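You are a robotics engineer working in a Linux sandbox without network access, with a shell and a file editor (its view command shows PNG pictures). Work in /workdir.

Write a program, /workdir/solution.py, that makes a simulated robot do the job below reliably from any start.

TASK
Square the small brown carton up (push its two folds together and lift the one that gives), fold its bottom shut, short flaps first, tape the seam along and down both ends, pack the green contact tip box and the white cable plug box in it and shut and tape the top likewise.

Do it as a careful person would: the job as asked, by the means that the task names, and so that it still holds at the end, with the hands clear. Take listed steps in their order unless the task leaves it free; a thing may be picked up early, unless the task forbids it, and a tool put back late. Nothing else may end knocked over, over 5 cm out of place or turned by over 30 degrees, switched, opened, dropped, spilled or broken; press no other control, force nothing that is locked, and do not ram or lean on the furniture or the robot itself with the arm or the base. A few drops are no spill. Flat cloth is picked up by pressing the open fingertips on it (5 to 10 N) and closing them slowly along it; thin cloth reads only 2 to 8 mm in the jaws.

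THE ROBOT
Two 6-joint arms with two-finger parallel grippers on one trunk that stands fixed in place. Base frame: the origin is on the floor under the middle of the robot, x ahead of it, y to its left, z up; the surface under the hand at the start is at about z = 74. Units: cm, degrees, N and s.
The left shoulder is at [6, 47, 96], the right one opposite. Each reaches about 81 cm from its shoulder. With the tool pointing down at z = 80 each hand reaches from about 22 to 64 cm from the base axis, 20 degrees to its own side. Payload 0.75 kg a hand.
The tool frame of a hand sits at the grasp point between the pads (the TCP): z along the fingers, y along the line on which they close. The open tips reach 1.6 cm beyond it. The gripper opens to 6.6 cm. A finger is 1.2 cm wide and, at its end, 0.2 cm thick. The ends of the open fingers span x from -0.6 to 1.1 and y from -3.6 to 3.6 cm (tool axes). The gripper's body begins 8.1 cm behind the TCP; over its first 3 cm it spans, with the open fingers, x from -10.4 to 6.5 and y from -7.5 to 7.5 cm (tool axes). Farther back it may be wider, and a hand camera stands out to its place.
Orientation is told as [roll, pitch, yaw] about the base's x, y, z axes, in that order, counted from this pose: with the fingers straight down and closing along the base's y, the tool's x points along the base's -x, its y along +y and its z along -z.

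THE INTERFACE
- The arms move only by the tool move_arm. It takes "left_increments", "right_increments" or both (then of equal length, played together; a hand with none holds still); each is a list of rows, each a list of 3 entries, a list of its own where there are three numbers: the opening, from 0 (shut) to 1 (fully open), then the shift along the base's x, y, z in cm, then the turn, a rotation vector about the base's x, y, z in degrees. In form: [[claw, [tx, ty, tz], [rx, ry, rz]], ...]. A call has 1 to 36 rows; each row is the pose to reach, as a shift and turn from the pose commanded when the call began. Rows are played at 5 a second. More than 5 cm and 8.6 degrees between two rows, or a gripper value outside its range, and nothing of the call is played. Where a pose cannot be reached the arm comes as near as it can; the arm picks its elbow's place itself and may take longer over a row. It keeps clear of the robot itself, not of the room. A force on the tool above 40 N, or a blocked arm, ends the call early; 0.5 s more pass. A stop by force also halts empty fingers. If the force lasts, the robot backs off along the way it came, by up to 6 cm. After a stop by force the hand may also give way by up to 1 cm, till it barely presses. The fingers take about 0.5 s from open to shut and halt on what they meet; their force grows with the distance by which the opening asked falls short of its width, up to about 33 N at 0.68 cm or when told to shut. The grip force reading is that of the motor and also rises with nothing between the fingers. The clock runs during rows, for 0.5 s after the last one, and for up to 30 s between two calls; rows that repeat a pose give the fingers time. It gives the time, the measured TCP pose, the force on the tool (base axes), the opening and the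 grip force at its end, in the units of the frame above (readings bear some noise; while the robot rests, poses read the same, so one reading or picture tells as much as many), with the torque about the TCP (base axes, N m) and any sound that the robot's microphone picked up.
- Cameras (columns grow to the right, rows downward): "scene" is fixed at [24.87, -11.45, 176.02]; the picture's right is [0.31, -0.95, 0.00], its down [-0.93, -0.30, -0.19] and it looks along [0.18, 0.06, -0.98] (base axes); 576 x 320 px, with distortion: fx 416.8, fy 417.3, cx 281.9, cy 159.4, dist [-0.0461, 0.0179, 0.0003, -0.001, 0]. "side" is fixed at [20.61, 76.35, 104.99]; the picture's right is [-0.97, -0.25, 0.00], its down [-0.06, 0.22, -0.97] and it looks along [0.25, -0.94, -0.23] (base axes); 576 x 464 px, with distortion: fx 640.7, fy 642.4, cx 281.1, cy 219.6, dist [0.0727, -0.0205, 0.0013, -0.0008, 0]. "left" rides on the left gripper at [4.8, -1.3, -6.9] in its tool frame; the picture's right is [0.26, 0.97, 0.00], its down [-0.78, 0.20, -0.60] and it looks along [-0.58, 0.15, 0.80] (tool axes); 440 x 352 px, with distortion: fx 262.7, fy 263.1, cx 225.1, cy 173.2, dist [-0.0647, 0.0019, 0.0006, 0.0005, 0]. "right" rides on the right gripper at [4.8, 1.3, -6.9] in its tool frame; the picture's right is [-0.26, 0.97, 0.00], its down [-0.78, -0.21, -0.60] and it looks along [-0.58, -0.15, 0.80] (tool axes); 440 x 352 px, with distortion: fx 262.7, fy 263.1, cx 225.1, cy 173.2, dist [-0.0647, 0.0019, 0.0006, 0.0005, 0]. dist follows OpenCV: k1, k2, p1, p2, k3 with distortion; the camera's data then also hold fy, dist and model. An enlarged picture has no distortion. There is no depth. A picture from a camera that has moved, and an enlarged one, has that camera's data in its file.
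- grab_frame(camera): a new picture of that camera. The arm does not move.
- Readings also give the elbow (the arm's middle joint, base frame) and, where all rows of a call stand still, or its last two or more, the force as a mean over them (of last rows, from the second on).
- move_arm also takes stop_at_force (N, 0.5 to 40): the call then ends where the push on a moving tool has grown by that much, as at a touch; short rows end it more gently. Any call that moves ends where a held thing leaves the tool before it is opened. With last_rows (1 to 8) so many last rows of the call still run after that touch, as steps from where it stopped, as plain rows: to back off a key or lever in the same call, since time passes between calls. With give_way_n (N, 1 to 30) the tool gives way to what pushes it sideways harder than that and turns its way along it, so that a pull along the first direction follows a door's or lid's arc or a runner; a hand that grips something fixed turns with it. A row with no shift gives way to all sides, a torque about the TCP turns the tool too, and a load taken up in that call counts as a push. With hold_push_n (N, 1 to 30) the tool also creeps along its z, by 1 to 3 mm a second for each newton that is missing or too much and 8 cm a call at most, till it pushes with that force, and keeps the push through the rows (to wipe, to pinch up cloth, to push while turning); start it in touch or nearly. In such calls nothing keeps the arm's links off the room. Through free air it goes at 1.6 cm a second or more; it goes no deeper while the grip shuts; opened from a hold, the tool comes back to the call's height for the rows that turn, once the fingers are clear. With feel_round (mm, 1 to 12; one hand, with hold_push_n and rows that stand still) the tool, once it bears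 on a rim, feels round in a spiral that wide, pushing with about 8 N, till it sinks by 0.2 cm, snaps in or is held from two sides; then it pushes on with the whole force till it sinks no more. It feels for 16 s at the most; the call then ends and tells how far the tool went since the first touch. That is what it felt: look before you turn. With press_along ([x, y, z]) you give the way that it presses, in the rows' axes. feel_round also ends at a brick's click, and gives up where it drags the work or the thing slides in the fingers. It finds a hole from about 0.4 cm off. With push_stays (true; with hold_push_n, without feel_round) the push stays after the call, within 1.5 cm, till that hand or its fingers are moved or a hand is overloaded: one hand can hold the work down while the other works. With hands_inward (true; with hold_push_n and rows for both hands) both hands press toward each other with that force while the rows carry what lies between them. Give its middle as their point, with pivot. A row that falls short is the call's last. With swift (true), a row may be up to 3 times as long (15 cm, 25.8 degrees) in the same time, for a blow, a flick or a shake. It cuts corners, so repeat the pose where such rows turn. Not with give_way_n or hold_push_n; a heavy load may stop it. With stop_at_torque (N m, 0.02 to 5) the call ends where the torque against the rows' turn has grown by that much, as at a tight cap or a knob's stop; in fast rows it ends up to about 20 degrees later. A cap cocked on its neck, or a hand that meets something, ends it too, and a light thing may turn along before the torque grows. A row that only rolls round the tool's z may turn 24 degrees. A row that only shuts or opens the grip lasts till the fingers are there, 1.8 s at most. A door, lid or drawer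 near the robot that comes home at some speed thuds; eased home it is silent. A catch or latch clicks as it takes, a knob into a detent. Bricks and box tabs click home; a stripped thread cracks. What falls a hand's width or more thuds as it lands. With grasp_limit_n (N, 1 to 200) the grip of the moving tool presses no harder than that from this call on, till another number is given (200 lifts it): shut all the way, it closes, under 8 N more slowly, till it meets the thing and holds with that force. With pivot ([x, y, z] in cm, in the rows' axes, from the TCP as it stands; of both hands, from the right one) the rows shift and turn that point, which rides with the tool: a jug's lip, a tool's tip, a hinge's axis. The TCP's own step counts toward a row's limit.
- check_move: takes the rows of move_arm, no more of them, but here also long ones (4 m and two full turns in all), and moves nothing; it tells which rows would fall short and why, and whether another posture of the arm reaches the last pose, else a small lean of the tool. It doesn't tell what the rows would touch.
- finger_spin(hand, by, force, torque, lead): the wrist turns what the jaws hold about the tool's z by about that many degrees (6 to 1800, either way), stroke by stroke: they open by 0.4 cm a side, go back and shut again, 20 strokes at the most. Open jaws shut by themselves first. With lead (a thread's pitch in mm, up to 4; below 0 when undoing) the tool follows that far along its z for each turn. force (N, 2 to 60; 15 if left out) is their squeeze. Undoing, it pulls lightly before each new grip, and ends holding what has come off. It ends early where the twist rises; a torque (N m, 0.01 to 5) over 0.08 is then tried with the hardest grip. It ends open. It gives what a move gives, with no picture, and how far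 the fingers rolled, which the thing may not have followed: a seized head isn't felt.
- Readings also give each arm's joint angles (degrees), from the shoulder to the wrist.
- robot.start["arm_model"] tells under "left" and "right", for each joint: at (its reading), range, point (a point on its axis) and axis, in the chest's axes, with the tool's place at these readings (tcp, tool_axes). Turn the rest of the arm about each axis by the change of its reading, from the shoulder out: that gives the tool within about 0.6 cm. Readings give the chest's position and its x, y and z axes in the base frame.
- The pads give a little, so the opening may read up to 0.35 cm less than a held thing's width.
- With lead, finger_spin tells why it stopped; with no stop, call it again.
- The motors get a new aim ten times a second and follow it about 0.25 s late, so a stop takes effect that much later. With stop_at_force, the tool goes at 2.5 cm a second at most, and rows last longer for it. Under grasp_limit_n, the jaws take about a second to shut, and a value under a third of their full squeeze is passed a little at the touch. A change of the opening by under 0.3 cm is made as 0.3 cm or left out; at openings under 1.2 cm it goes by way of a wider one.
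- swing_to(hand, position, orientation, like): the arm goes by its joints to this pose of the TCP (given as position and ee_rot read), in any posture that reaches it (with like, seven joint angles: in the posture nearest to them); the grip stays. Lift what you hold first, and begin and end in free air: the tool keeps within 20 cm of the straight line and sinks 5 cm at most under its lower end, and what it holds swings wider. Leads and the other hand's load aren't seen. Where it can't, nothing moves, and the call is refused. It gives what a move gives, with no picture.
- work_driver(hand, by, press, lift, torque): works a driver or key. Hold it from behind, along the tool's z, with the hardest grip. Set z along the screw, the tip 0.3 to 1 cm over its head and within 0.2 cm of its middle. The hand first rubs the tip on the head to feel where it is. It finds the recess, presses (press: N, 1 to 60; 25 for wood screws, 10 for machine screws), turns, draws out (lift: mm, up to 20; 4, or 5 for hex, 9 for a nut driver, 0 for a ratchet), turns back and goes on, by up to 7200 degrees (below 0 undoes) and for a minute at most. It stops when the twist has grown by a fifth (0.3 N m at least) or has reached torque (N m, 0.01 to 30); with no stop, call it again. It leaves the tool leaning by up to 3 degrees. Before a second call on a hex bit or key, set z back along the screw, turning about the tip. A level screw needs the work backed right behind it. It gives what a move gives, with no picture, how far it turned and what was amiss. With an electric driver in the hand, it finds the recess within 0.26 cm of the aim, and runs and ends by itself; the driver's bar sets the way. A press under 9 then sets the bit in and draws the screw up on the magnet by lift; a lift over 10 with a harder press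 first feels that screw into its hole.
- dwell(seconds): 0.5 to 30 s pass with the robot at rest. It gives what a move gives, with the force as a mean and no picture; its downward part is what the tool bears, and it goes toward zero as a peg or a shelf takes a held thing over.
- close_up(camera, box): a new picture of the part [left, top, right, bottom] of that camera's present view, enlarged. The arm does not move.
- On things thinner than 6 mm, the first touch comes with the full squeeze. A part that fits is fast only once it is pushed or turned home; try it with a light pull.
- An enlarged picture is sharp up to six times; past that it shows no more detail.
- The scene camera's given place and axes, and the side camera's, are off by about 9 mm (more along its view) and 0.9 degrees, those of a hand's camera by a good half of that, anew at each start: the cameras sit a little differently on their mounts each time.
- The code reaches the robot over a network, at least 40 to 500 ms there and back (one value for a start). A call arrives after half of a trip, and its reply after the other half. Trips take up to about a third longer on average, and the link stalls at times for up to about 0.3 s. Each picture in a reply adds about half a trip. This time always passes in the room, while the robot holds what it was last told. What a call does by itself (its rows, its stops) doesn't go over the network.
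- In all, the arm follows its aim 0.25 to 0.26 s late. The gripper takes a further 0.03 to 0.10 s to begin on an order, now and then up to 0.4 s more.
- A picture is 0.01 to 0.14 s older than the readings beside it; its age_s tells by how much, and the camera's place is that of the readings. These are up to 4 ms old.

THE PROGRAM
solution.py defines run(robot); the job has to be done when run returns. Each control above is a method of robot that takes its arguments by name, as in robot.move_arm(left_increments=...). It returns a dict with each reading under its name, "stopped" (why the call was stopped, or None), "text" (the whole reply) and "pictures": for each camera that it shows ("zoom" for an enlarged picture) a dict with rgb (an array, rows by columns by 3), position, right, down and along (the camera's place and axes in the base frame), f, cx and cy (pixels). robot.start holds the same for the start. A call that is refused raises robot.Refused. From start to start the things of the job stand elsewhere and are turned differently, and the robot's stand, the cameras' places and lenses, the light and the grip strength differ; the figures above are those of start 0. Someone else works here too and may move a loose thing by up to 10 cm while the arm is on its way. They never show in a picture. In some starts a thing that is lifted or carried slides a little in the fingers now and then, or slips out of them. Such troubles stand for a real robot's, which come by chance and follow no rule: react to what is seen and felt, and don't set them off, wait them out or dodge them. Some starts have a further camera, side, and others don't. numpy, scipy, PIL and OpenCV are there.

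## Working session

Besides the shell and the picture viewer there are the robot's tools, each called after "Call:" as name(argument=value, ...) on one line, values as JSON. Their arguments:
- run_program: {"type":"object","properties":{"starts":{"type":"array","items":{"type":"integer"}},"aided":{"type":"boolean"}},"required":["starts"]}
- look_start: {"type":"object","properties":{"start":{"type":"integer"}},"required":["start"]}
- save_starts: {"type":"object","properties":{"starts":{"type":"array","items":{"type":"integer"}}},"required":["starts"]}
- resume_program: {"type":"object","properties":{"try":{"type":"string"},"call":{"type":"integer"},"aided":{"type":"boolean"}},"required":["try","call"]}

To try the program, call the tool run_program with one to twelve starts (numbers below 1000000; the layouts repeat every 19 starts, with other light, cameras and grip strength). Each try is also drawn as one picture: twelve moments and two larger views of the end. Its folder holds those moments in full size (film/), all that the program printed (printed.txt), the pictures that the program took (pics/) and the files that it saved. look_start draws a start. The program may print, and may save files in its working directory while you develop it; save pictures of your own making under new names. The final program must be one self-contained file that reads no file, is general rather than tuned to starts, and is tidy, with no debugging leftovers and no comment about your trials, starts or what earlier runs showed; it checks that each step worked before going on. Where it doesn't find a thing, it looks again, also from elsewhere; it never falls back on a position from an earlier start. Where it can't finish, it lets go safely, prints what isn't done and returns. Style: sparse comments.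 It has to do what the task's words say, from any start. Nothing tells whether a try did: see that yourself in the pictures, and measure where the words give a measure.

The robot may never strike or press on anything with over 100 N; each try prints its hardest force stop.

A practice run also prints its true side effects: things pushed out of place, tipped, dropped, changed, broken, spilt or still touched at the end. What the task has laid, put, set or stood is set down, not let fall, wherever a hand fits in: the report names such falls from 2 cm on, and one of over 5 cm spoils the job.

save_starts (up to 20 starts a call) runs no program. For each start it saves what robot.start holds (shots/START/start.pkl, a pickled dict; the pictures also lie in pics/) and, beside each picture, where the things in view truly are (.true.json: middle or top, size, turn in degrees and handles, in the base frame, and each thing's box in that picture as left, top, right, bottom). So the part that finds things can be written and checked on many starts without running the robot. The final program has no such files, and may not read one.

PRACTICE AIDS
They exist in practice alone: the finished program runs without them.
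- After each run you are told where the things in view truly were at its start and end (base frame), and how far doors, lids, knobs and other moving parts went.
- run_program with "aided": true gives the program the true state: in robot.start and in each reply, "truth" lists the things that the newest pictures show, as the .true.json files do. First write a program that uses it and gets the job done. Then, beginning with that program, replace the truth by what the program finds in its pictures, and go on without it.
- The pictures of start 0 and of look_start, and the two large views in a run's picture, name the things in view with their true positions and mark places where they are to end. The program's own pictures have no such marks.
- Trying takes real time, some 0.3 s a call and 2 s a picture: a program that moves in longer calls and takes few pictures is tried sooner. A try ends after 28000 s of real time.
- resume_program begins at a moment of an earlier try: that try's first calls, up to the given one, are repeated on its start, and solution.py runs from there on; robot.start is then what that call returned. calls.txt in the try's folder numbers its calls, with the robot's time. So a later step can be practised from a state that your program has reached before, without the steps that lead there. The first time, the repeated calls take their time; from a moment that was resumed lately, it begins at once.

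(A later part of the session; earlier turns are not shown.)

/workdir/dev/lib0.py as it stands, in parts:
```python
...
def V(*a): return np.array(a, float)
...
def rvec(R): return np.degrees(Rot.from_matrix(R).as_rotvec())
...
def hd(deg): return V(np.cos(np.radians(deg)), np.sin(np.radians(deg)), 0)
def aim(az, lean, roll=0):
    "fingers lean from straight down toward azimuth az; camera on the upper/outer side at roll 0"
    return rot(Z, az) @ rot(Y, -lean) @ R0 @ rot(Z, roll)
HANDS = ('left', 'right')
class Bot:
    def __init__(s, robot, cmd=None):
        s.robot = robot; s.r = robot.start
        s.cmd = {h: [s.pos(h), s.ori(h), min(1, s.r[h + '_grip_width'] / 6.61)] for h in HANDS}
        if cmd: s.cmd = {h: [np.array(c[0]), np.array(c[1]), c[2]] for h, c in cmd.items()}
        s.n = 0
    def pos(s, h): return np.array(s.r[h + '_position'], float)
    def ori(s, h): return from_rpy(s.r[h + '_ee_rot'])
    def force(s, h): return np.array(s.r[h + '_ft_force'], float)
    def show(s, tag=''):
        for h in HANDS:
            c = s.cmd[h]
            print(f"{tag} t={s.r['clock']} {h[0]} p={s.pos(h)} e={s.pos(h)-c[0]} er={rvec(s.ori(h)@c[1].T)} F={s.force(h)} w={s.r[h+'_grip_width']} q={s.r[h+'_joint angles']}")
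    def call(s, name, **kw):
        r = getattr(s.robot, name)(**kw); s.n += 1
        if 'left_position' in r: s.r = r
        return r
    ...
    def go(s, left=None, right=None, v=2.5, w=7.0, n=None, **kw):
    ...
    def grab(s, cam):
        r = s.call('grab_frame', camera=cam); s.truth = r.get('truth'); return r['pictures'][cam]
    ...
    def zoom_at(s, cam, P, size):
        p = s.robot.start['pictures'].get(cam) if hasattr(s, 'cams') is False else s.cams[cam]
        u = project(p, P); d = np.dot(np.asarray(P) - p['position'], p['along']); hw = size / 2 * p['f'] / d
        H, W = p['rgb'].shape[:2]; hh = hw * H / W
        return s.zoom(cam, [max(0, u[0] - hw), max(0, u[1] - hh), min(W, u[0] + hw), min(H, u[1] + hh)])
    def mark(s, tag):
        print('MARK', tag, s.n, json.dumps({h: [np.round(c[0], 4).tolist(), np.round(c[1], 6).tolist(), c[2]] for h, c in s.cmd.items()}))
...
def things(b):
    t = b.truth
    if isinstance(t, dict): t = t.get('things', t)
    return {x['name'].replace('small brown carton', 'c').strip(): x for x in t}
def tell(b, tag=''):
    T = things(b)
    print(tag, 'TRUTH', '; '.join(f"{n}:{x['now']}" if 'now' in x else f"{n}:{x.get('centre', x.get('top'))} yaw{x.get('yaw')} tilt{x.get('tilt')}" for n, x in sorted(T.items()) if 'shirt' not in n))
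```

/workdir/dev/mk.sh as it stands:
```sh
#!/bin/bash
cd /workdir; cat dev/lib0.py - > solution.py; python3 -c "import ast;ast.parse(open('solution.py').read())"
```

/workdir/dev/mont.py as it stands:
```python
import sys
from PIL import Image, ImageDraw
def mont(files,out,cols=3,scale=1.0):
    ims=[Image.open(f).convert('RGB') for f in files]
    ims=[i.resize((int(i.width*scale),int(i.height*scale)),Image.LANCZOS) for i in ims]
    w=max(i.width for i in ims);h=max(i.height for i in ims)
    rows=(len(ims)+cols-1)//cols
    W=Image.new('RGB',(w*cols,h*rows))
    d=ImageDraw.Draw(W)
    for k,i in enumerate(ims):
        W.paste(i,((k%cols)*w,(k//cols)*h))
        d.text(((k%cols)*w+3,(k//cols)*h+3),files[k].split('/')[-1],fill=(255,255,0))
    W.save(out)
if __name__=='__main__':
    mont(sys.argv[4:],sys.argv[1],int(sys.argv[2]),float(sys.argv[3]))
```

Call:
run_program(starts=[7], aided=true)

```text
start 7: the program ran to its end; ended at 27 s after 17 calls; force stops 0; side effects: none; picture: runs/003_start7/film.png
truly, at the start (base frame, cm): green contact tip box middle [42.8, 25.3, 75.7], turned 3.0 degrees; small brown carton inside top [38.3, -13.9, 82.8], turned -75.0 degrees; white cable plug box middle [55.4, 13.8, 76.2], turned 111.0 degrees; small brown carton front bottom flap middle [33.5, -15.1, 74.2], turned to 0.0 degrees (shut 90.0, open 0.0); small brown carton left bottom flap middle [33.0, -11.7, 74.9], turned to 0.0 degrees (shut 90.0, open 0.0); small brown carton left wall middle [41.7, -9.3, 74.9], turned to 2.0 degrees (shut 90.0, open 0.0); small brown carton back bottom flap middle [37.9, -31.6, 75.2], turned to 0.0 degrees (shut 90.0, open 0.0); small brown carton back wall middle [47.0, -29.2, 75.2], turned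 to 178.0 degrees (shut 90.0, open 0.0); small brown carton left top flap middle [50.4, -7.0, 74.9], turned to 0.0 degrees (shut 90.0, open 0.0); small brown carton front top flap middle [51.7, -10.3, 74.2], turned to 0.0 degrees (shut 90.0, open 0.0); small brown carton right bottom flap middle [39.2, -34.9, 74.5], turned to -0.0 degrees (shut 90.0, open 0.0); small brown carton right wall middle [47.9, -32.6, 74.5], turned to 2.0 degrees (shut 90.0, open 0.0); small brown carton back top flap middle [56.0, -26.7, 75.2], turned to 0.0 degrees (shut 90.0, open 0.0); folded orange t-shirt middle [51.0, 51.6, 76.9], turned -89.0 degrees; folded orange t-shirt middle [51.6, 50.8, 74.9], turned -91.0 degrees; red tape gun middle [53.2, -48.1, 76.9], turned 10.0 degrees
truly, at the end (base frame, cm): green contact tip box middle [42.8, 25.3, 75.7], turned 3.0 degrees; small brown carton inside top [38.3, -13.9, 82.8], turned -75.0 degrees; white cable plug box middle [55.4, 13.8, 76.2], turned 111.0 degrees; small brown carton front bottom flap middle [33.5, -15.1, 74.2], turned to 0.0 degrees (shut 90.0, open 0.0); small brown carton left bottom flap middle [33.0, -11.7, 74.9], turned to 0.0 degrees (shut 90.0, open 0.0); small brown carton back bottom flap middle [37.9, -31.6, 75.2], turned to 0.0 degrees (shut 90.0, open 0.0); small brown carton left wall middle [41.7, -9.3, 74.9], turned to 2.0 degrees (shut 90.0, open 0.0); small brown carton back wall middle [47.0, -29.2, 75.2], turned to 178.0 degrees (shut 90.0, open 0.0); small brown carton right bottom flap middle [39.2, -34.9, 74.5], turned to -0.0 degrees (shut 90.0, open 0.0); folded orange t-shirt middle [51.0, 51.6, 76.9], turned -89.0 degrees; small brown carton right wall middle [47.9, -32.6, 74.5], turned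 to 2.0 degrees (shut 90.0, open 0.0); folded orange t-shirt middle [51.6, 50.8, 74.9], turned -91.0 degrees; small brown carton left top flap middle [50.4, -7.0, 74.9], turned to 0.0 degrees (shut 90.0, open 0.0); small brown carton front top flap middle [51.7, -10.3, 74.2], turned to 0.0 degrees (shut 90.0, open 0.0); small brown carton back top flap middle [56.0, -26.7, 75.2], turned to 0.0 degrees (shut 90.0, open 0.0); red tape gun middle [52.2, -48.0, 76.9], turned 10.0 degrees
truly, parts that move: small brown carton front bottom flap turns from 90 (shut) to 0 (open) degrees: 0 at the start, 0 to 0 on the way, 0 at the end; small brown carton left bottom flap turns from 90 (shut) to 0 (open) degrees: 0 at the start, 0 to 0 on the way, 0 at the end; small brown carton left wall turns from 90 (shut) to 0 (open) degrees: 2 at the start, 2 to 2 on the way, 2 at the end; small brown carton back bottom flap turns from 90 (shut) to 0 (open) degrees: 0 at the start, 0 to 0 on the way, 0 at the end; small brown carton back wall turns from 90 (shut) to 0 (open) degrees: 178 at the start, 178 to 178 on the way, 178 at the end; small brown carton left top flap turns from 90 (shut) to 0 (open) degrees: 0 at the start, 0 to 0 on the way, 0 at the end; small brown carton front top flap turns from 90 (shut) to 0 (open) degrees: 0 at the start, 0 to 0 on the way, 0 at the end; small brown carton right bottom flap turns from 90 (shut) to 0 (open) degrees: -0 at the start, -0 to -0 on the way, -0 at the end
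 tilt0; lens cloth:[76.4, -56.6, 75.7] yawNone tiltNone; red tape gun:[53.2, -48.1, 76.9] yaw10.0 tilt0; white cable plug box:[55.4, 13.8, 76.2] yaw111.0 tilt0
 TRUTH c back bottom flap:0.0; c back top flap:0.0; c back wall:178.0; c front top flap:0.0; c inside:[38.3, -13.9, 82.8] yaw-75.0 tiltNone; c left top flap:0.0; c right bottom flap:-0.0; c right top flap:-0.0; c right wall:2.0; carton leaflet:[86.1, -14.1, 87.3] yaw-90.0 tilt0; green contact tip box:[42.8, 25.3, 75.7] yaw3.0 tilt0; lens cloth:[76.4, -56.6, 75.7] yawNone tiltNone; red tape gun:[53.2, -48.1, 76.9] yaw10.0 tilt0; white cable plug box:[55.4, 13.8, 76.2] yaw111.0 tilt0
 t=6.8 l p=[33.91 70.16 99.86] e=[0.01 0.   0.  ] er=[ 0.1  0.1 -0. ] F=[-0.3  0.5 -0.1] w=6.6 q=[-39.7, 3.1, 0.0, 98.1, -0.1, 81.0, -39.7]
 t=6.8 r p=[ 68.65 -45.87  83.23] e=[-0.35 -0.03  0.33] er=[0.82 0.6  0.08] F=[-2.5  0.7  1. ] w=6.6 q=[0.9, 47.9, 0.0, 62.2, 0.7, 45.6, 0.6]
 t=10.8 l p=[33.92 70.16 99.86] e=[0.02 0.   0.  ] er=[ 0.1  0.1 -0. ] F=[-0.4 -0.6  0.2] w=6.6 q=[-39.6, 3.1, 0.0, 98.1, -0.1, 81.0, -39.7]
 t=10.8 r p=[ 44.97 -48.02  86.58] e=[-0.23  0.08 -0.32] er=[0.91 1.   0.31] F=[ 5.   0.2 -2.4] w=6.6 q=[-2.5, 5.7, 0.0, 127.2, 4.9, 23.3, -6.8]
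 t=14.2 l p=[33.92 70.16 99.86] e=[0.02 0.   0.  ] er=[ 0.1  0.1 -0.1] F=[-0.6 -0.2  0. ] w=6.6 q=[-39.6, 3.1, 0.0, 98.1, -0.1, 81.0, -39.7]
 t=14.2 r p=[ 65.49 -41.16  84.72] e=[-0.51 -0.32 -0.18] er=[-0.74  0.27  0.95] F=[-11.   -2.9   0.2] w=6.6 q=[15.0, 52.3, 0.0, 52.6, -31.5, 69.7, 83.7]
 t=19.3 l p=[33.93 70.16 99.86] e=[0.03 0.   0.  ] er=[ 0.2   0.1  -0.11] F=[-0.5  0.2 -0.8] w=6.6 q=[-39.6, 3.1, 0.0, 98.0, -0.1, 80.9, -39.7]
 t=19.3 r p=[ 65.6  -50.73  84.75] e=[-0.4   0.11 -0.15] er=[0.92 1.17 0.15] F=[-11.    1.6   0. ] w=6.6 q=[-13.0, 52.5, 0.0, 52.1, 31.2, 70.3, -82.2]
 t=24.8 l p=[33.94 70.15 99.86] e=[ 0.04 -0.01  0.  ] er=[ 0.2   0.1  -0.11] F=[-0.2 -0.1 -0.1] w=6.6 q=[-39.6, 3.1, 0.0, 98.0, -0.1, 80.9, -39.7]
 t=24.8 r p=[ 35.21 -20.12 104.77] e=[ 0.21 -0.12 -0.23] er=[0.31 0.87 0.1 ] F=[-2.6 -3.3 -3.3] w=6.6 q=[42.2, 7.6, 0.0, 82.9, 0.9, 90.0, 12.0]
 TRUTH c back bottom flap:0.0; c back top flap:0.0; c back wall:178.0; c front bottom flap:0.0; c front top flap:0.0; c inside:[38.3, -13.9, 82.8] yaw-75.0 tiltNone; c left bottom flap:0.0; c left top flap:0.0; c left wall:2.0; c right bottom flap:-0.0; c right top flap:-0.0; c right wall:2.0; green contact tip box:[42.8, 25.3, 75.7] yaw3.0 tilt0; white cable plug box:[55.4, 13.8, 76.2] yaw111.0 tilt0
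```

```bash
cd /workdir; python3 dev/mont.py m1.png 3 1.0 $(ls runs/003_start7/pics/*.png | grep -v 000_ | grep -v scene); head -c 1500 runs/003_start7/printed.txt
```

```text
[{'name': 'green contact tip box', 'centre': [42.8, 25.3, 75.7], 'size': [10.0, 5.0, 3.5], 'yaw': 3.0, 'tilt': 0, 'foot_top_z': [74.0, 77.5]}, {'name': 'small brown carton inside', 'top': [38.3, -13.9, 82.8], 'size': [22.8, 15.8], 'yaw': -75.0}, {'name': 'white cable plug box', 'centre': [55.4, 13.8, 76.2], 'size': [12.5, 5.5, 4.5], 'yaw': 111.0, 'tilt': 0, 'foot_top_z': [74.0, 78.5]}, {'name': 'small brown carton front bottom flap', 'centre': [33.5, -15.1, 74.2], 'handles': [[29.2, -12.3, 74.2]], 'moves': 'turns', 'axis': [-0.26, 0.97, 0.0], 'pivot': [37.7, -14.0, 74.2], 'now': 0.0, 'shut_open': [90.0, 0.0]}, {'name': 'small brown carton left bottom flap', 'centre': [33.0, -11.7, 74.9], 'handles': [[30.4, -15.2, 75.0]], 'moves': 'turns', 'axis': [0.26, -0.97, 0.03], 'pivot': [37.2, -10.5, 74.9], 'now': 0.0, 'shut_open': [90.0, 0.0]}, {'name': 'small brown carton left wall', 'centre': [41.7, -9.3, 74.9], 'moves': 'turns', 'axis': [-0.97, -0.26, 0.0], 'pivot': [43.9, -17.6, 75.0], 'now': 2.0, 'shut_open': [90.0, 0.0]}, {'name': 'small brown carton back bottom flap', 'centre': [37.9, -31.6, 75.2], 'handles': [[35.5, -36.2, 75.2]], 'moves': 'turns', 'axis': [0.26, -0.97, 0.0], 'pivot': [42.1, -30.5, 75.2], 'now': 0.0, 'shut_open': [90.0, 0.0]}, {'name': 'small brown carton back wall', 'centre': [47.0, -29.2, 75.2], 'moves': 'turns', 'axis': [-0.97, -0.26, 0.0], 'pivot': [50.1, -40.8, 75.0], 'now': 178.0, 'shut_open': [90.0, 0.0]}, {'name': 'small brown carton left top flap', 'ce
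```

View /workdir/m1.png

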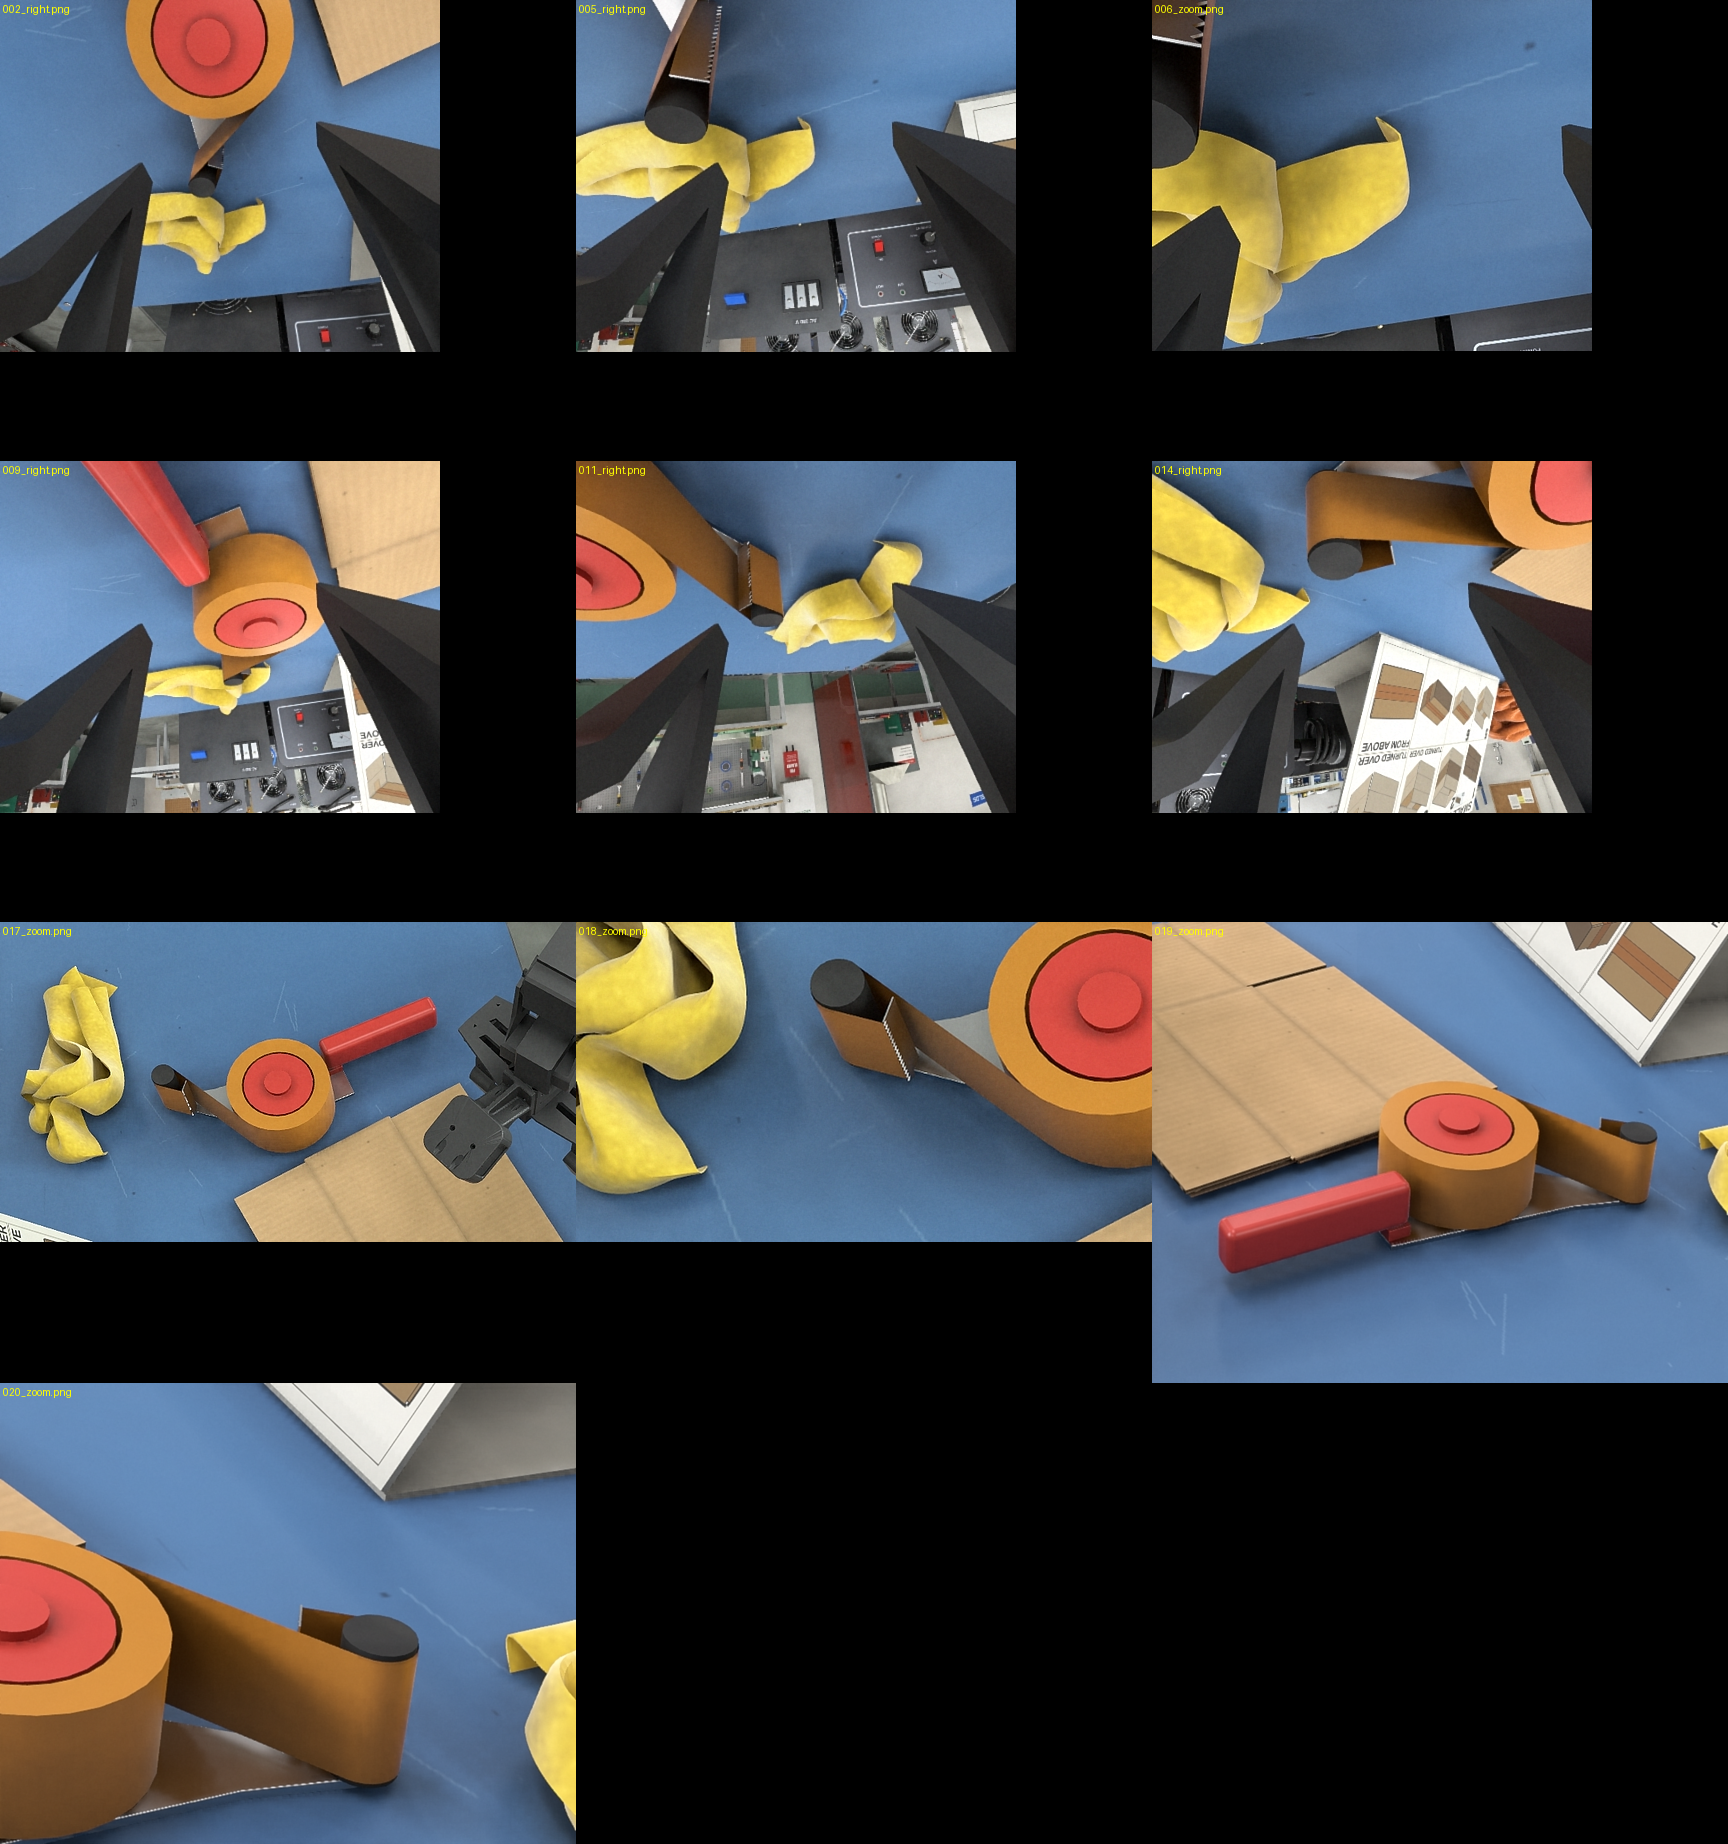

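```bash
cd /workdir; python3 - <<'E'
s=open('dev/lib0.py').read()
s=s.replace('''    def show(s, tag=''):
        for h in HANDS:''','''    def show(s, tag='', hands=HANDS):
        for h in ([hands] if isinstance(hands, str) else hands):''')
s=s.replace('''er={rvec(s.ori(h)@c[1].T)} F={s.force(h)} w={s.r[h+'_grip_width']} q={s.r[h+'_joint angles']}")''','''er={np.round(rvec(s.ori(h)@c[1].T),1)} F={s.force(h)} w={s.r[h+'_grip_width']}" + (f" q={np.round(s.r[h+'_joint angles']).astype(int)}" if s.showq else ''))''')
s=s.replace("class Bot:\n","import builtins\n_log=[]\ndef print(*a):\n    open('log.txt','a').write(' '.join(str(x) for x in a)+'\\n')\nclass Bot:\n    showq=False\n")
s=s.replace("x['name'].replace('small brown carton', 'c').strip()","x['name'].replace('small brown carton', 'c').replace(' bottom flap','B').replace(' top flap','T').replace(' wall','W').replace('c ','').strip()")
s=s.replace("if 'shirt' not in n))","if not any(k in n for k in skip)))").replace("def tell(b, tag=''):","def tell(b, tag='', skip=('shirt','cloth','leaflet','box','gun','rag','towel')):")
open('dev/lib0.py','w').write(s)
E
dev/mk.sh <<'E'
def run(robot):
    b=Bot(robot)
    C=V(46.1,-7.1,74); a=hd(-89.5)
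    FL=C-12*a; FR=C+29*a
    RL=aim(-90,20); RR=aim(90,20)
    b.go(left=(FL-2.5*a+Z*12,RL,1),right=(FR+2.5*a+Z*12,RR,1)); b.show()
    b.grab('side')
    b.go(left=(FL-2.5*a+Z*3,),right=(FR+2.5*a+Z*3,)); b.show()
    for z in (2,1.5,1,0.5,0):
        b.go(left=(FL-2.5*a+Z*z,),right=(FR+2.5*a+Z*z,)); b.show(z)
    b.go(left=(FL-2.5*a+Z*1.3,),right=(FR+2.5*a+Z*1.3,)); b.show()
    b.zoom_at('side',FL,20)
    for d in (1.5,1,0.5,0,-0.5):
        b.go(left=(FL-d*a+Z*1.3,),right=(FR+d*a+Z*1.3,)); b.show(d)
    b.mark('pressed')
    b.grab('side'); tell(b)
    H=C+12*a
    for ths in ([4,8,12,16,20],[25,30,35,40,45],[55,65,75,85,90]):
        b.go(right=[(H+a*(17*np.cos(np.radians(t))-0.5)+Z*(1.0+17*np.sin(np.radians(t))*(1-t/250)),) for t in ths],v=1); b.show(ths[-1])
        b.grab('side'); tell(b)
E
```

```text
(no output)
```

Call:
run_program(starts=[0], aided=true)

```text
start 0: the program ran to its end; ended at 22 s after 22 calls; force stops 0; side effects: sp carton right is still touched; sp carton back is still touched; sp carton left is still touched; picture: runs/004_start0/film.png
truly, at the start (base frame, cm): small brown carton middle [46.1, -7.1, 74.2], turned -90.0 degrees; green contact tip box middle [40.8, 17.8, 75.7], turned 77.0 degrees; small brown carton inside top [41.7, -7.1, 82.8], turned -90.0 degrees; white cable plug box middle [56.5, 21.0, 76.2], turned -20.0 degrees; small brown carton left bottom flap middle [37.1, -3.7, 74.9], turned to 0.0 degrees (shut 90.0, open 0.0); small brown carton left wall middle [46.1, -3.6, 74.9], turned to 2.0 degrees (shut 90.0, open 0.0); small brown carton front bottom flap middle [36.8, -7.2, 74.2], turned to 0.0 degrees (shut 90.0, open 0.0); small brown carton back bottom flap middle [36.9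, -24.2, 75.2], turned to 0.0 degrees (shut 90.0, open 0.0); small brown carton left top flap middle [55.1, -3.5, 74.9], turned to 0.0 degrees (shut 90.0, open 0.0); folded orange t-shirt middle [51.0, 46.6, 76.9], turned -89.0 degrees; folded orange t-shirt middle [51.6, 45.8, 74.9], turned -91.0 degrees; small brown carton back wall middle [46.3, -24.1, 75.2], turned to 178.0 degrees (shut 90.0, open 0.0); small brown carton front top flap middle [55.5, -7.1, 74.2], turned to 0.0 degrees (shut 90.0, open 0.0)
truly, at the end (base frame, cm): small brown carton middle [47.4, -6.6, 74.3], turned -87.0 degrees; green contact tip box middle [40.8, 17.8, 75.7], turned 77.0 degrees; small brown carton inside top [43.0, -6.8, 82.9], turned -87.0 degrees; white cable plug box middle [56.5, 21.0, 76.2], turned -20.0 degrees; small brown carton left wall middle [47.1, -0.7, 80.3], turned to 42.2 degrees (shut 90.0, open 0.0); small brown carton right wall middle [48.6, -25.0, 80.2], turned to 42.2 degrees (shut 90.0, open 0.0); small brown carton left top flap middle [56.1, -0.2, 80.3], turned to 0.0 degrees (shut 90.0, open 0.0); small brown carton left bottom flap middle [38.1, -1.3, 80.3], turned to 0.0 degrees (shut 90.0, open 0.0); small brown carton back wall middle [48.2, -19.1, 86.1], turned to 137.8 degrees (shut 90.0, open 0.0); small brown carton right bottom flap middle [39.6, -25.5, 80.1], turned to -0.0 degrees (shut 90.0, open 0.0); small brown carton right top flap middle [57.5, -24.4, 80.1], turned to -0.0 degrees (shut 90.0, open 0.0); small brown carton front top flap middle [56.8, -6.0, 74.3], turned to 0.0 degrees (shut 90.0, open 0.0); small brown carton back bottom flap middle [38.8, -19.6, 86.1], turned to 0.0 degrees (shut 90.0, open 0.0); small brown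 carton front bottom flap middle [38.1, -7.2, 74.3], turned to 0.1 degrees (shut 90.0, open 0.0); small brown carton back top flap middle [57.6, -18.5, 86.1], turned to 0.0 degrees (shut 90.0, open 0.0); red tape gun middle [46.1, -54.4, 76.9], turned 8.0 degrees
truly, parts that move: small brown carton left bottom flap turns from 90 (shut) to 0 (open) degrees: 0 at the start, 0 to 0 on the way, 0 at the end; small brown carton left wall turns from 90 (shut) to 0 (open) degrees: 2 at the start, 2 to 42.8 on the way, 42.2 at the end; small brown carton front bottom flap turns from 90 (shut) to 0 (open) degrees: 0 at the start, 0 to 0.1 on the way, 0.1 at the end; small brown carton back bottom flap turns from 90 (shut) to 0 (open) degrees: 0 at the start, 0 to 0 on the way, 0 at the end; small brown carton left top flap turns from 90 (shut) to 0 (open) degrees: 0 at the start, 0 to 0 on the way, 0 at the end; small brown carton back wall turns from 90 (shut) to 0 (open) degrees: 178 at the start, 137.2 to 178 on the way, 137.8 at the end; small brown carton front top flap turns from 90 (shut) to 0 (open) degrees: 0 at the start, 0 to 0 on the way, 0 at the end; small brown carton back top flap turns from 90 (shut) to 0 (open) degrees: 0 at the start, 0 to 0 on the way, 0 at the end
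```

```bash
cd /workdir; cat > dev/last.sh <<'E'
#!/bin/bash
# usage: last.sh cols scale [run]
cd /workdir; d=${3:-$(ls -d runs/*/ | sort -V | tail -1)}; echo $d; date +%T; cat $d/log.txt | cut -c1-${W:-230} | tail -${N:-70}; tail -8 $d/printed.txt
f=$(ls $d/pics/*.png | grep -v /000_ | tail -${P:-12}); [ -n "$f" ] && python3 dev/mont.py m1.png ${1:-3} ${2:-0.8} $f
E
chmod +x dev/last.sh; dev/last.sh
```

```text
runs/004_start0/
22:39:28
 t=3.8 l p=[45.69  7.64 85.94] e=[-0.28  0.24 -0.06] er=[ 0.1  1.6 -0.4] F=[-7.1  5.5 -0.5] w=6.61
 t=3.8 r p=[ 45.82 -38.74  86.28] e=[-0.55 -0.14  0.28] er=[0.2 1.5 0. ] F=[-5.7 -0.9 -0.2] w=6.61
 t=5.3 l p=[45.84  7.48 77.62] e=[-0.13  0.08  0.62] er=[-0.3  1.2 -0.5] F=[ 2.5 -1.3  1. ] w=6.61
 t=5.3 r p=[ 46.17 -38.82  77.85] e=[-0.2  -0.22  0.85] er=[0.5 1.1 0.3] F=[ 1.3 -0.2  2.3] w=6.61
2 t=6.1 l p=[45.81  7.51 76.61] e=[-0.16  0.11  0.61] er=[-0.3  1.2 -0.5] F=[ 1.2 -1.2  2.3] w=6.61
2 t=6.1 r p=[ 46.14 -38.82  76.75] e=[-0.23 -0.22  0.75] er=[0.5 1.2 0.4] F=[ 0.1 -1.1  2.2] w=6.61
1.5 t=6.8 l p=[45.74  7.55 75.95] e=[-0.23  0.15  0.45] er=[-0.2  1.4 -0.5] F=[-0.7  0.3  1.4] w=6.61
1.5 t=6.8 r p=[ 46.1  -38.83  76.16] e=[-0.27 -0.23  0.66] er=[0.5 1.3 0.3] F=[ 0. -1.  2.] w=6.61
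1 t=7.7 l p=[45.73  7.57 75.59] e=[-0.24  0.17  0.59] er=[-0.2  1.4 -0.4] F=[-2.5  2.4  6.2] w=6.58
1 t=7.7 r p=[ 46.13 -38.83  75.82] e=[-0.24 -0.23  0.82] er=[0.5 1.2 0.3] F=[-2.9 -2.5  7.8] w=6.55
0.5 t=8.5 l p=[45.8   7.55 75.56] e=[-0.17  0.15  1.06] er=[-0.4  1.4 -0.2] F=[-7.4  7.3 12.1] w=6.5
0.5 t=8.5 r p=[ 46.17 -38.84  75.77] e=[-0.2  -0.24  1.27] er=[0.6 0.9 0.3] F=[-8.  -3.5 16.5] w=6.47
0 t=9.3 l p=[45.88  7.53 75.53] e=[-0.09  0.13  1.53] er=[-0.6  1.3  0.1] F=[-10.5  10.3  17.6] w=6.44
0 t=9.3 r p=[ 46.24 -38.86  75.71] e=[-0.13 -0.26  1.71] er=[0.7 0.8 0.4] F=[-13.   -5.7  24. ] w=6.38
 t=10.1 l p=[45.79  7.53 75.56] e=[-0.18  0.13  0.26] er=[-0.5  1.5 -0.1] F=[-4.6  3.3  9.9] w=6.53
 t=10.1 r p=[ 46.15 -38.86  75.79] e=[-0.22 -0.26  0.49] er=[0.8 1.1 0.4] F=[-4.2 -2.1 12.9] w=6.53
1.5 t=11.0 l p=[46.01  7.14 75.58] e=[0.03 0.74 0.28] er=[-0.1  1.5  0.2] F=[-6.5  7.2  2.8] w=6.58
1.5 t=11.0 r p=[ 46.18 -38.74  75.83] e=[-0.19 -1.14  0.53] er=[ 0.4  1.5 -0.7] F=[-5.4 -9.4 14.4] w=6.53
1 t=11.7 l p=[46.13  6.75 75.58] e=[0.14 0.85 0.28] er=[-0.   1.4  0.2] F=[-6.2  9.4  4.6] w=6.61
1 t=11.7 r p=[ 46.21 -38.68  75.82] e=[-0.15 -1.58  0.52] er=[ 0.2  1.6 -1.4] F=[ -7.  -12.4  15.7] w=6.5
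0.5 t=12.5 l p=[46.22  6.23 75.56] e=[0.23 0.83 0.26] er=[-0.   1.3  0.4] F=[-6.8  9.1  4.3] w=6.61
0.5 t=12.5 r p=[ 46.22 -38.61  75.87] e=[-0.14 -2.01  0.57] er=[ 0.   1.8 -2.1] F=[ -7.4 -16.4  16.7] w=6.47
0 t=13.3 l p=[46.28  5.82 75.59] e=[0.28 0.92 0.29] er=[-0.   1.3  0.1] F=[-6.8  9.1  4.5] w=6.61
0 t=13.3 r p=[ 46.16 -37.23  75.87] e=[-0.19 -1.13  0.57] er=[ 0.1  1.4 -0.7] F=[-4.2 -7.9  6.9] w=6.58
-0.5 t=14.1 l p=[46.44  5.7  75.56] e=[0.44 1.3  0.26] er=[ 0.3  1.2 -0.3] F=[-9.4 14.9  8.2] w=6.61
-0.5 t=14.1 r p=[ 46.18 -37.21  75.84] e=[-0.17 -1.61  0.54] er=[-0.1  1.1 -0.2] F=[ -5.3 -12.    8.7] w=6.55
MARK pressed 15 {"left": [[45.9996, 4.3996, 75.3], [[0.0, 1.0, 0.0], [0.939693, -0.0, -0.34202], [-0.34202, 0.0, -0.939693]], 1], "right": [[46.3487, -35.5989, 75.3], [[-0.0, -1.0, 0.0], [-0.939693, 0.0, 0.34202], [-0.34202, 0.0, 
 TRUTH backB:0.0; backT:0.0; backW:178.0; c:[46.2, -7.2, 74.2] yaw-90.0 tilt0; frontB:0.0; frontT:0.0; inside:[41.7, -7.2, 82.8] yaw-90.0 tiltNone; leftB:0.0; leftT:0.0; leftW:2.0
20 t=16.6 l p=[46.51  5.75 75.57] e=[0.51 1.35 0.27] er=[ 0.6  1.  -0.7] F=[-6.6 15.7  8.9] w=6.61
20 t=16.6 r p=[ 45.56 -36.81  78.93] e=[-0.78 -2.24 -1.42] er=[-1.2  2.7  1.4] F=[ -0.9 -14.8  -3.2] w=6.61
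 TRUTH backB:0.0; backT:0.0; backW:178.0; c:[46.1, -7.1, 75.1] yaw-91.0 tilt4; frontB:0.0; frontT:0.0; inside:[41.6, -6.4, 83.7] yaw-91.0 tiltNone; leftB:0.0; leftT:0.0; leftW:2.0
45 t=19.3 l p=[46.73  6.09 75.55] e=[0.73 1.69 0.25] er=[ 0.8  1.1 -0.8] F=[-6.4 19.7 13.2] w=6.61
45 t=19.3 r p=[ 46.39 -34.07  84.44] e=[ 0.08 -3.45 -0.42] er=[-2.   1.5  0.5] F=[ -4.6 -25.5   9.9] w=6.61
 TRUTH backB:0.0; backT:0.0; backW:147.6; c:[46.4, -6.9, 74.2] yaw-90.0 tilt0; frontB:0.1; frontT:0.0; inside:[42.0, -6.9, 82.8] yaw-90.0 tiltNone; leftB:0.0; leftT:0.0; leftW:32.5; rightB:-0.0
  >> ['stops so far: 1', 'stopped in row 8 (right hand): the arm was blocked (hand on something outside); the commanded pose is now the measured one']
  stopped: stopped in row 8 (right hand): the arm was blocked (hand on something outside); the commanded pose is now the measured one
90 t=21.5 l p=[46.96  6.37 75.56] e=[0.96 1.97 0.26] er=[ 1.   1.2 -0.1] F=[ 3.  -0.2  0.2] w=6.58
90 t=21.5 r p=[ 48.66 -32.29  87.17] e=[0. 0. 0.] er=[0. 0. 0.] F=[-0.3 -2.3  0.5] w=6.61
 TRUTH backB:0.0; backT:0.0; backW:137.5; c:[47.4, -6.6, 74.2] yaw-87.0 tilt0; frontB:0.1; frontT:0.0; inside:[43.0, -6.8, 82.9] yaw-87.0 tiltNone; leftB:0.0; leftT:0.0; leftW:42.5; rightB:-0.0; rightW:42.5
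```

View /workdir/m1.png

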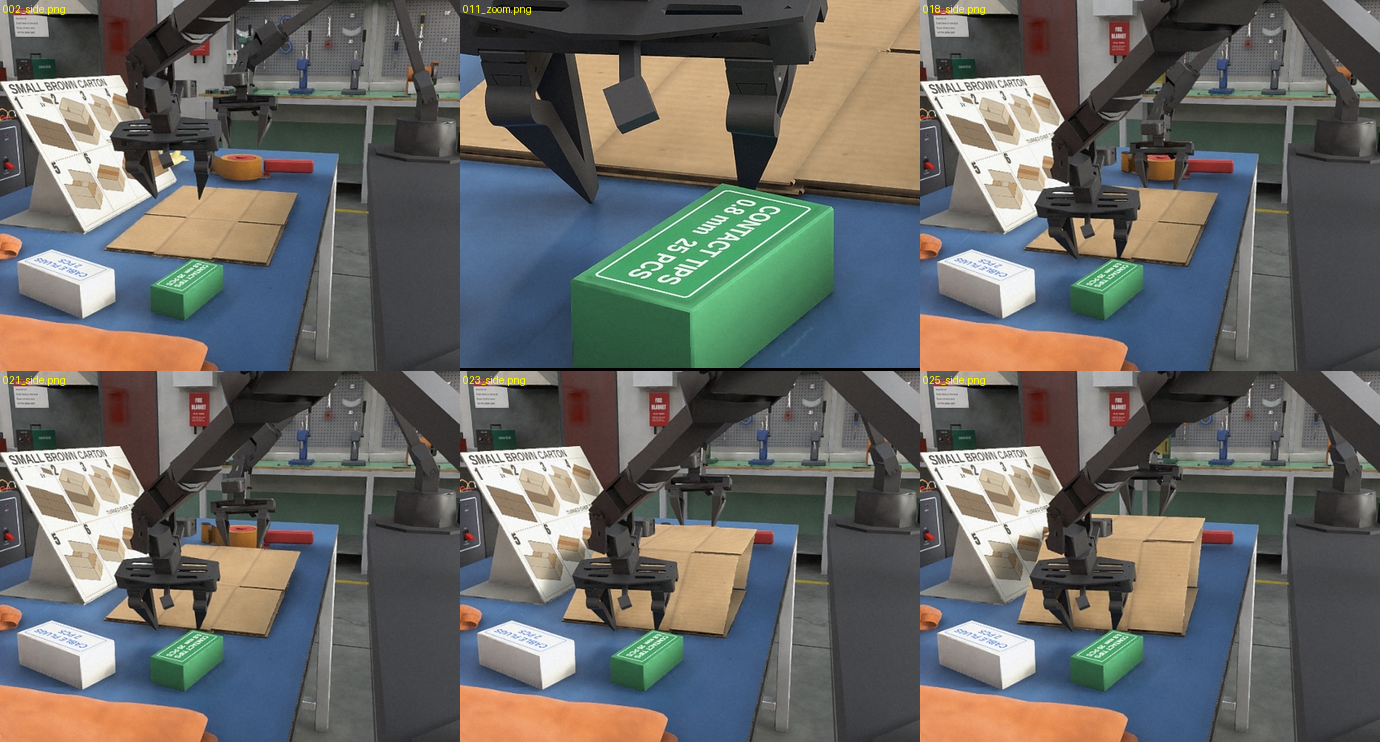

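```bash
cd /workdir; dev/mk.sh <<'E'
def run(robot):
    b=Bot(robot)
    C=V(46.1,-7.1,74); a=hd(-89.5)
    FL=C-12*a+X; FR=C+29*a+X
    RL=aim(-90,48); RR=aim(90,30)
    b.go(left=(FL-2.5*a+Z*12,RL,0.8),right=(FR+2.5*a+Z*12,RR,0.8))
    b.go(left=(FL-2.5*a+Z*1.2,),right=(FR+2.5*a+Z*1.2,)); b.show()
    b.go(left=(FL-0.5*a+Z*1.0,),right=(FR+0.3*a+Z*1.3,),v=0.5); b.show()
    b.mark('pressed')
    H=C+12*a+X
    def arc(t): 
        return H+a*(17*np.cos(np.radians(t))+0.3)+Z*(1.3+17*np.sin(np.radians(t)))
    b.go(right=[(arc(t),) for t in (4,8,12,16,20,25,30)],v=1); b.show()
    b.grab('side'); tell(b)
    def wall(t,r=12): 
        t=np.radians(t)
        return H+a*(r*np.cos(t)+1.0)+Z*(1.0+r*np.sin(t))
    b.go(right=[(wall(40,15),aim(90,45)),(wall(50,13),aim(90,55)),(wall(60),aim(90,65))],v=1); b.show()
    b.grab('side'); tell(b)
    b.go(right=[(wall(t),) for t in (70,80,90)],v=1); b.show()
    b.grab('side'); tell(b)
    b.mark('90')
    b.go(right=[(wall(70,13)+a*5,)],v=1); b.show()
    b.grab('side'); tell(b)
    b.call('dwell',seconds=10)
    b.grab('side'); tell(b)
    b.go(right=[(wall(70,13)+a*15,)],v=1); b.show()
    b.grab('side'); tell(b)
E
```

```text
(no output)
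```

Call:
run_program(starts=[0], aided=true)

```text
start 0: the program ran to its end; ended at 32 s after 15 calls; force stops 0; side effects: sp carton left is still touched; sp tips is still touched; picture: runs/005_start0/film.png
truly, at the start (base frame, cm): small brown carton middle [46.1, -7.1, 74.2], turned -90.0 degrees; green contact tip box middle [40.8, 17.8, 75.7], turned 77.0 degrees; small brown carton inside top [41.7, -7.1, 82.8], turned -90.0 degrees; white cable plug box middle [56.5, 21.0, 76.2], turned -20.0 degrees; small brown carton left bottom flap middle [37.1, -3.7, 74.9], turned to 0.0 degrees (shut 90.0, open 0.0); small brown carton left wall middle [46.1, -3.6, 74.9], turned to 2.0 degrees (shut 90.0, open 0.0); small brown carton front bottom flap middle [36.8, -7.2, 74.2], turned to 0.0 degrees (shut 90.0, open 0.0); small brown carton back bottom flap middle [36.9, -24.2, 75.2], turned to 0.0 degrees (shut 90.0, open 0.0); small brown carton left top flap middle [55.1, -3.5, 74.9], turned to 0.0 degrees (shut 90.0, open 0.0); folded orange t-shirt middle [51.0, 46.6, 76.9], turned -89.0 degrees; folded orange t-shirt middle [51.6, 45.8, 74.9], turned -91.0 degrees; small brown carton back wall middle [46.3, -24.1, 75.2], turned to 178.0 degrees (shut 90.0, open 0.0); small brown carton front top flap middle [55.5, -7.1, 74.2], turned to 0.0 degrees (shut 90.0, open 0.0)
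truly, at the end (base frame, cm): small brown carton middle [46.3, -6.4, 74.2], turned -91.0 degrees; green contact tip box middle [41.2, 15.5, 75.7], turned 78.0 degrees; small brown carton inside top [41.8, -6.3, 82.8], turned -91.0 degrees; white cable plug box middle [56.5, 21.0, 76.2], turned -20.0 degrees; small brown carton left wall middle [46.4, -2.9, 74.9], turned to 2.0 degrees (shut 90.0, open 0.0); small brown carton left top flap middle [55.3, -3.0, 74.9], turned to 0.0 degrees (shut 90.0, open 0.0); small brown carton left bottom flap middle [37.4, -2.7, 74.9], turned to 0.0 degrees (shut 90.0, open 0.0); small brown carton front top flap middle [55.7, -6.5, 74.2], turned to 0.0 degrees (shut 90.0, open 0.0); small brown carton front bottom flap middle [36.9, -6.3, 74.2], turned to 0.0 degrees (shut 90.0, open 0.0); red tape gun middle [46.1, -54.4, 76.9], turned 8.0 degrees; small brown carton back wall middle [46.1, -23.4, 75.2], turned to 178.0 degrees (shut 90.0, open 0.0); small brown carton back top flap middle [55.5, -23.5, 75.2], turned to 0.0 degrees (shut 90.0, open 0.0); small brown carton back bottom flap middle [36.7, -23.2, 75.2], turned to 0.0 degrees (shut 90.0, open 0.0); carton leaflet middle [75.2, -23.2, 87.3], turned -93.0 degrees; orange t-shirt middle [80.7, 20.8, 78.4], its own corners (two of the hem, then the upper outer ends) [[71.3, 20.0, 74.3], [81.7, 22.7, 74.2], [72.6, 7.9, 75.2], [73.8, 26.7, 74.1]], the middle of its top edge [91.7, 17.6, 74.4], 12% lying open; lens cloth middle [76.4, -61.6, 75.7], its own corners [[75.1, -51.6, 74.1], [80.9, -58.2, 74.1], [70.3, -71.4, 74.1], [73.0, -70.1, 76.9]], 20% lying open
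truly, parts that move: small brown carton left bottom flap turns from 90 (shut) to 0 (open) degrees: 0 at the start, 0 to 0 on the way, 0 at the end; small brown carton left wall turns from 90 (shut) to 0 (open) degrees: 2 at the start, 2 to 2 on the way, 2 at the end; small brown carton front bottom flap turns from 90 (shut) to 0 (open) degrees: 0 at the start, 0 to 0 on the way, 0 at the end; small brown carton back bottom flap turns from 90 (shut) to 0 (open) degrees: 0 at the start, 0 to 0 on the way, 0 at the end; small brown carton left top flap turns from 90 (shut) to 0 (open) degrees: 0 at the start, 0 to 0 on the way, 0 at the end; small brown carton back wall turns from 90 (shut) to 0 (open) degrees: 178 at the start, 178 to 178 on the way, 178 at the end; small brown carton front top flap turns from 90 (shut) to 0 (open) degrees: 0 at the start, 0 to 0 on the way, 0 at the end; small brown carton back top flap turns from 90 (shut) to 0 (open) degrees: 0 at the start, 0 to 0 on the way, 0 at the end
```

```bash
cd /workdir; dev/last.sh
```

```text
runs/005_start0/
22:40:56
 t=5.6 l p=[46.69  7.58 76.05] e=[-0.28  0.18  0.85] er=[-0.6  1.8 -0.5] F=[-5.1  5.8  8.2] w=5.31
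 t=5.6 r p=[ 47.01 -38.72  75.91] e=[-0.36 -0.12  0.71] er=[0.6 1.4 0.5] F=[-0.5 -0.1  2.3] w=5.31
 t=7.2 l p=[47.    5.7  76.08] e=[0.01 0.3  1.08] er=[-1.1  1.8  0.1] F=[-5.4  5.9 10.4] w=5.31
 t=7.2 r p=[ 47.08 -36.73  75.78] e=[-0.28 -0.33  0.48] er=[0.6 1.2 0.6] F=[-0.1 -1.   1.6] w=5.31
MARK pressed 3 {"left": [[46.9909, 5.3995, 75.0], [[-0.0, 1.0, 0.0], [0.669131, 0.0, -0.743145], [-0.743145, 0.0, -0.669131]], 0.8], "right": [[47.3557, -36.3989, 75.3], [[-0.0, -1.0, 0.0], [-0.866025, 0.0, 0.5], [-0.5, -0.0, -0.8
 t=10.5 l p=[47.06  5.64 76.06] e=[0.07 0.24 1.06] er=[-1.1  1.6  0. ] F=[-5.3  5.7 10.8] w=5.31
 t=10.5 r p=[ 46.33 -34.34  82.47] e=[-1.01 -0.22 -1.33] er=[0.4 3.6 0.1] F=[ 0.1  0.4 -4.5] w=5.31
 TRUTH backB:0.0; backT:0.0; backW:178.0; c:[46.3, -6.3, 74.2] yaw-91.0 tilt0; frontB:0.0; frontT:0.0; inside:[41.8, -6.3, 82.8] yaw-91.0 tiltNone; leftB:0.0; leftT:0.0; leftW:2.0
 t=13.2 l p=[47.08  5.6  76.07] e=[0.09 0.2  1.07] er=[-1.1  1.6  0.1] F=[-3.6  4.3 10.1] w=5.31
 t=13.2 r p=[ 47.26 -26.52  85.78] e=[-0.01 -0.42  0.39] er=[-0.2  0.4  0.5] F=[ 0.5 -0.9  1.6] w=5.31
 TRUTH backB:0.0; backT:0.0; backW:178.0; c:[46.3, -6.3, 74.2] yaw-91.0 tilt0; frontB:0.0; frontT:0.0; inside:[41.8, -6.3, 82.8] yaw-91.0 tiltNone; leftB:0.0; leftT:0.0; leftW:2.0
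 t=15.7 l p=[47.07  5.58 76.09] e=[0.08 0.18 1.09] er=[-1.1  1.6  0. ] F=[-3.7  4.1 10.6] w=5.31
 t=15.7 r p=[ 46.52 -20.49  86.28] e=[-0.69 -0.39 -0.72] er=[-0.1  2.3  1.1] F=[-3.4 -1.  -0.5] w=5.31
 TRUTH backB:0.0; backT:0.0; backW:178.0; c:[46.3, -6.3, 74.2] yaw-91.0 tilt0; frontB:0.0; frontT:0.0; inside:[41.8, -6.3, 82.8] yaw-91.0 tiltNone; leftB:0.0; leftT:0.0; leftW:2.0
MARK 90 9 {"left": [[46.9909, 5.3995, 75.0], [[-0.0, 1.0, 0.0], [0.669131, 0.0, -0.743145], [-0.743145, 0.0, -0.669131]], 0.8], "right": [[47.2134, -20.0995, 87.0], [[-0.0, -1.0, 0.0], [-0.422618, 0.0, 0.906308], [-0.906308, 0.0, 
 t=18.4 l p=[47.08  5.55 76.09] e=[0.09 0.15 1.09] er=[-1.1  1.5  0.1] F=[-3.6  4.   9.9] w=5.31
 t=18.4 r p=[ 46.91 -29.46  86.22] e=[-0.39  0.09 -1.  ] er=[0.2 2.6 0.7] F=[ 5.   0.2 -4.2] w=5.31
 TRUTH backB:0.0; backT:0.0; backW:178.0; c:[46.3, -6.3, 74.2] yaw-91.0 tilt0; frontB:0.0; frontT:0.0; inside:[41.8, -6.3, 82.8] yaw-91.0 tiltNone; leftB:0.0; leftT:0.0; leftW:2.0
 TRUTH backB:0.0; backT:0.0; backW:178.0; c:[46.3, -6.4, 74.2] yaw-91.0 tilt0; frontB:0.0; frontT:0.0; inside:[41.8, -6.3, 82.8] yaw-91.0 tiltNone; leftB:0.0; leftT:0.0; leftW:2.0
 t=31.8 l p=[47.11  5.45 76.11] e=[0.12 0.05 1.11] er=[-1.2  1.6  0.2] F=[-1.   2.8 10.4] w=5.31
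 t=31.8 r p=[ 46.94 -39.35  87.58] e=[-0.44  0.2   0.36] er=[0.3 1.1 0.8] F=[-4.8  0.9  2.2] w=5.31
 TRUTH backB:0.0; backT:0.0; backW:178.0; c:[46.3, -6.4, 74.2] yaw-91.0 tilt0; frontB:0.0; frontT:0.0; inside:[41.8, -6.3, 82.8] yaw-91.0 tiltNone; leftB:0.0; leftT:0.0; leftW:2.0
```

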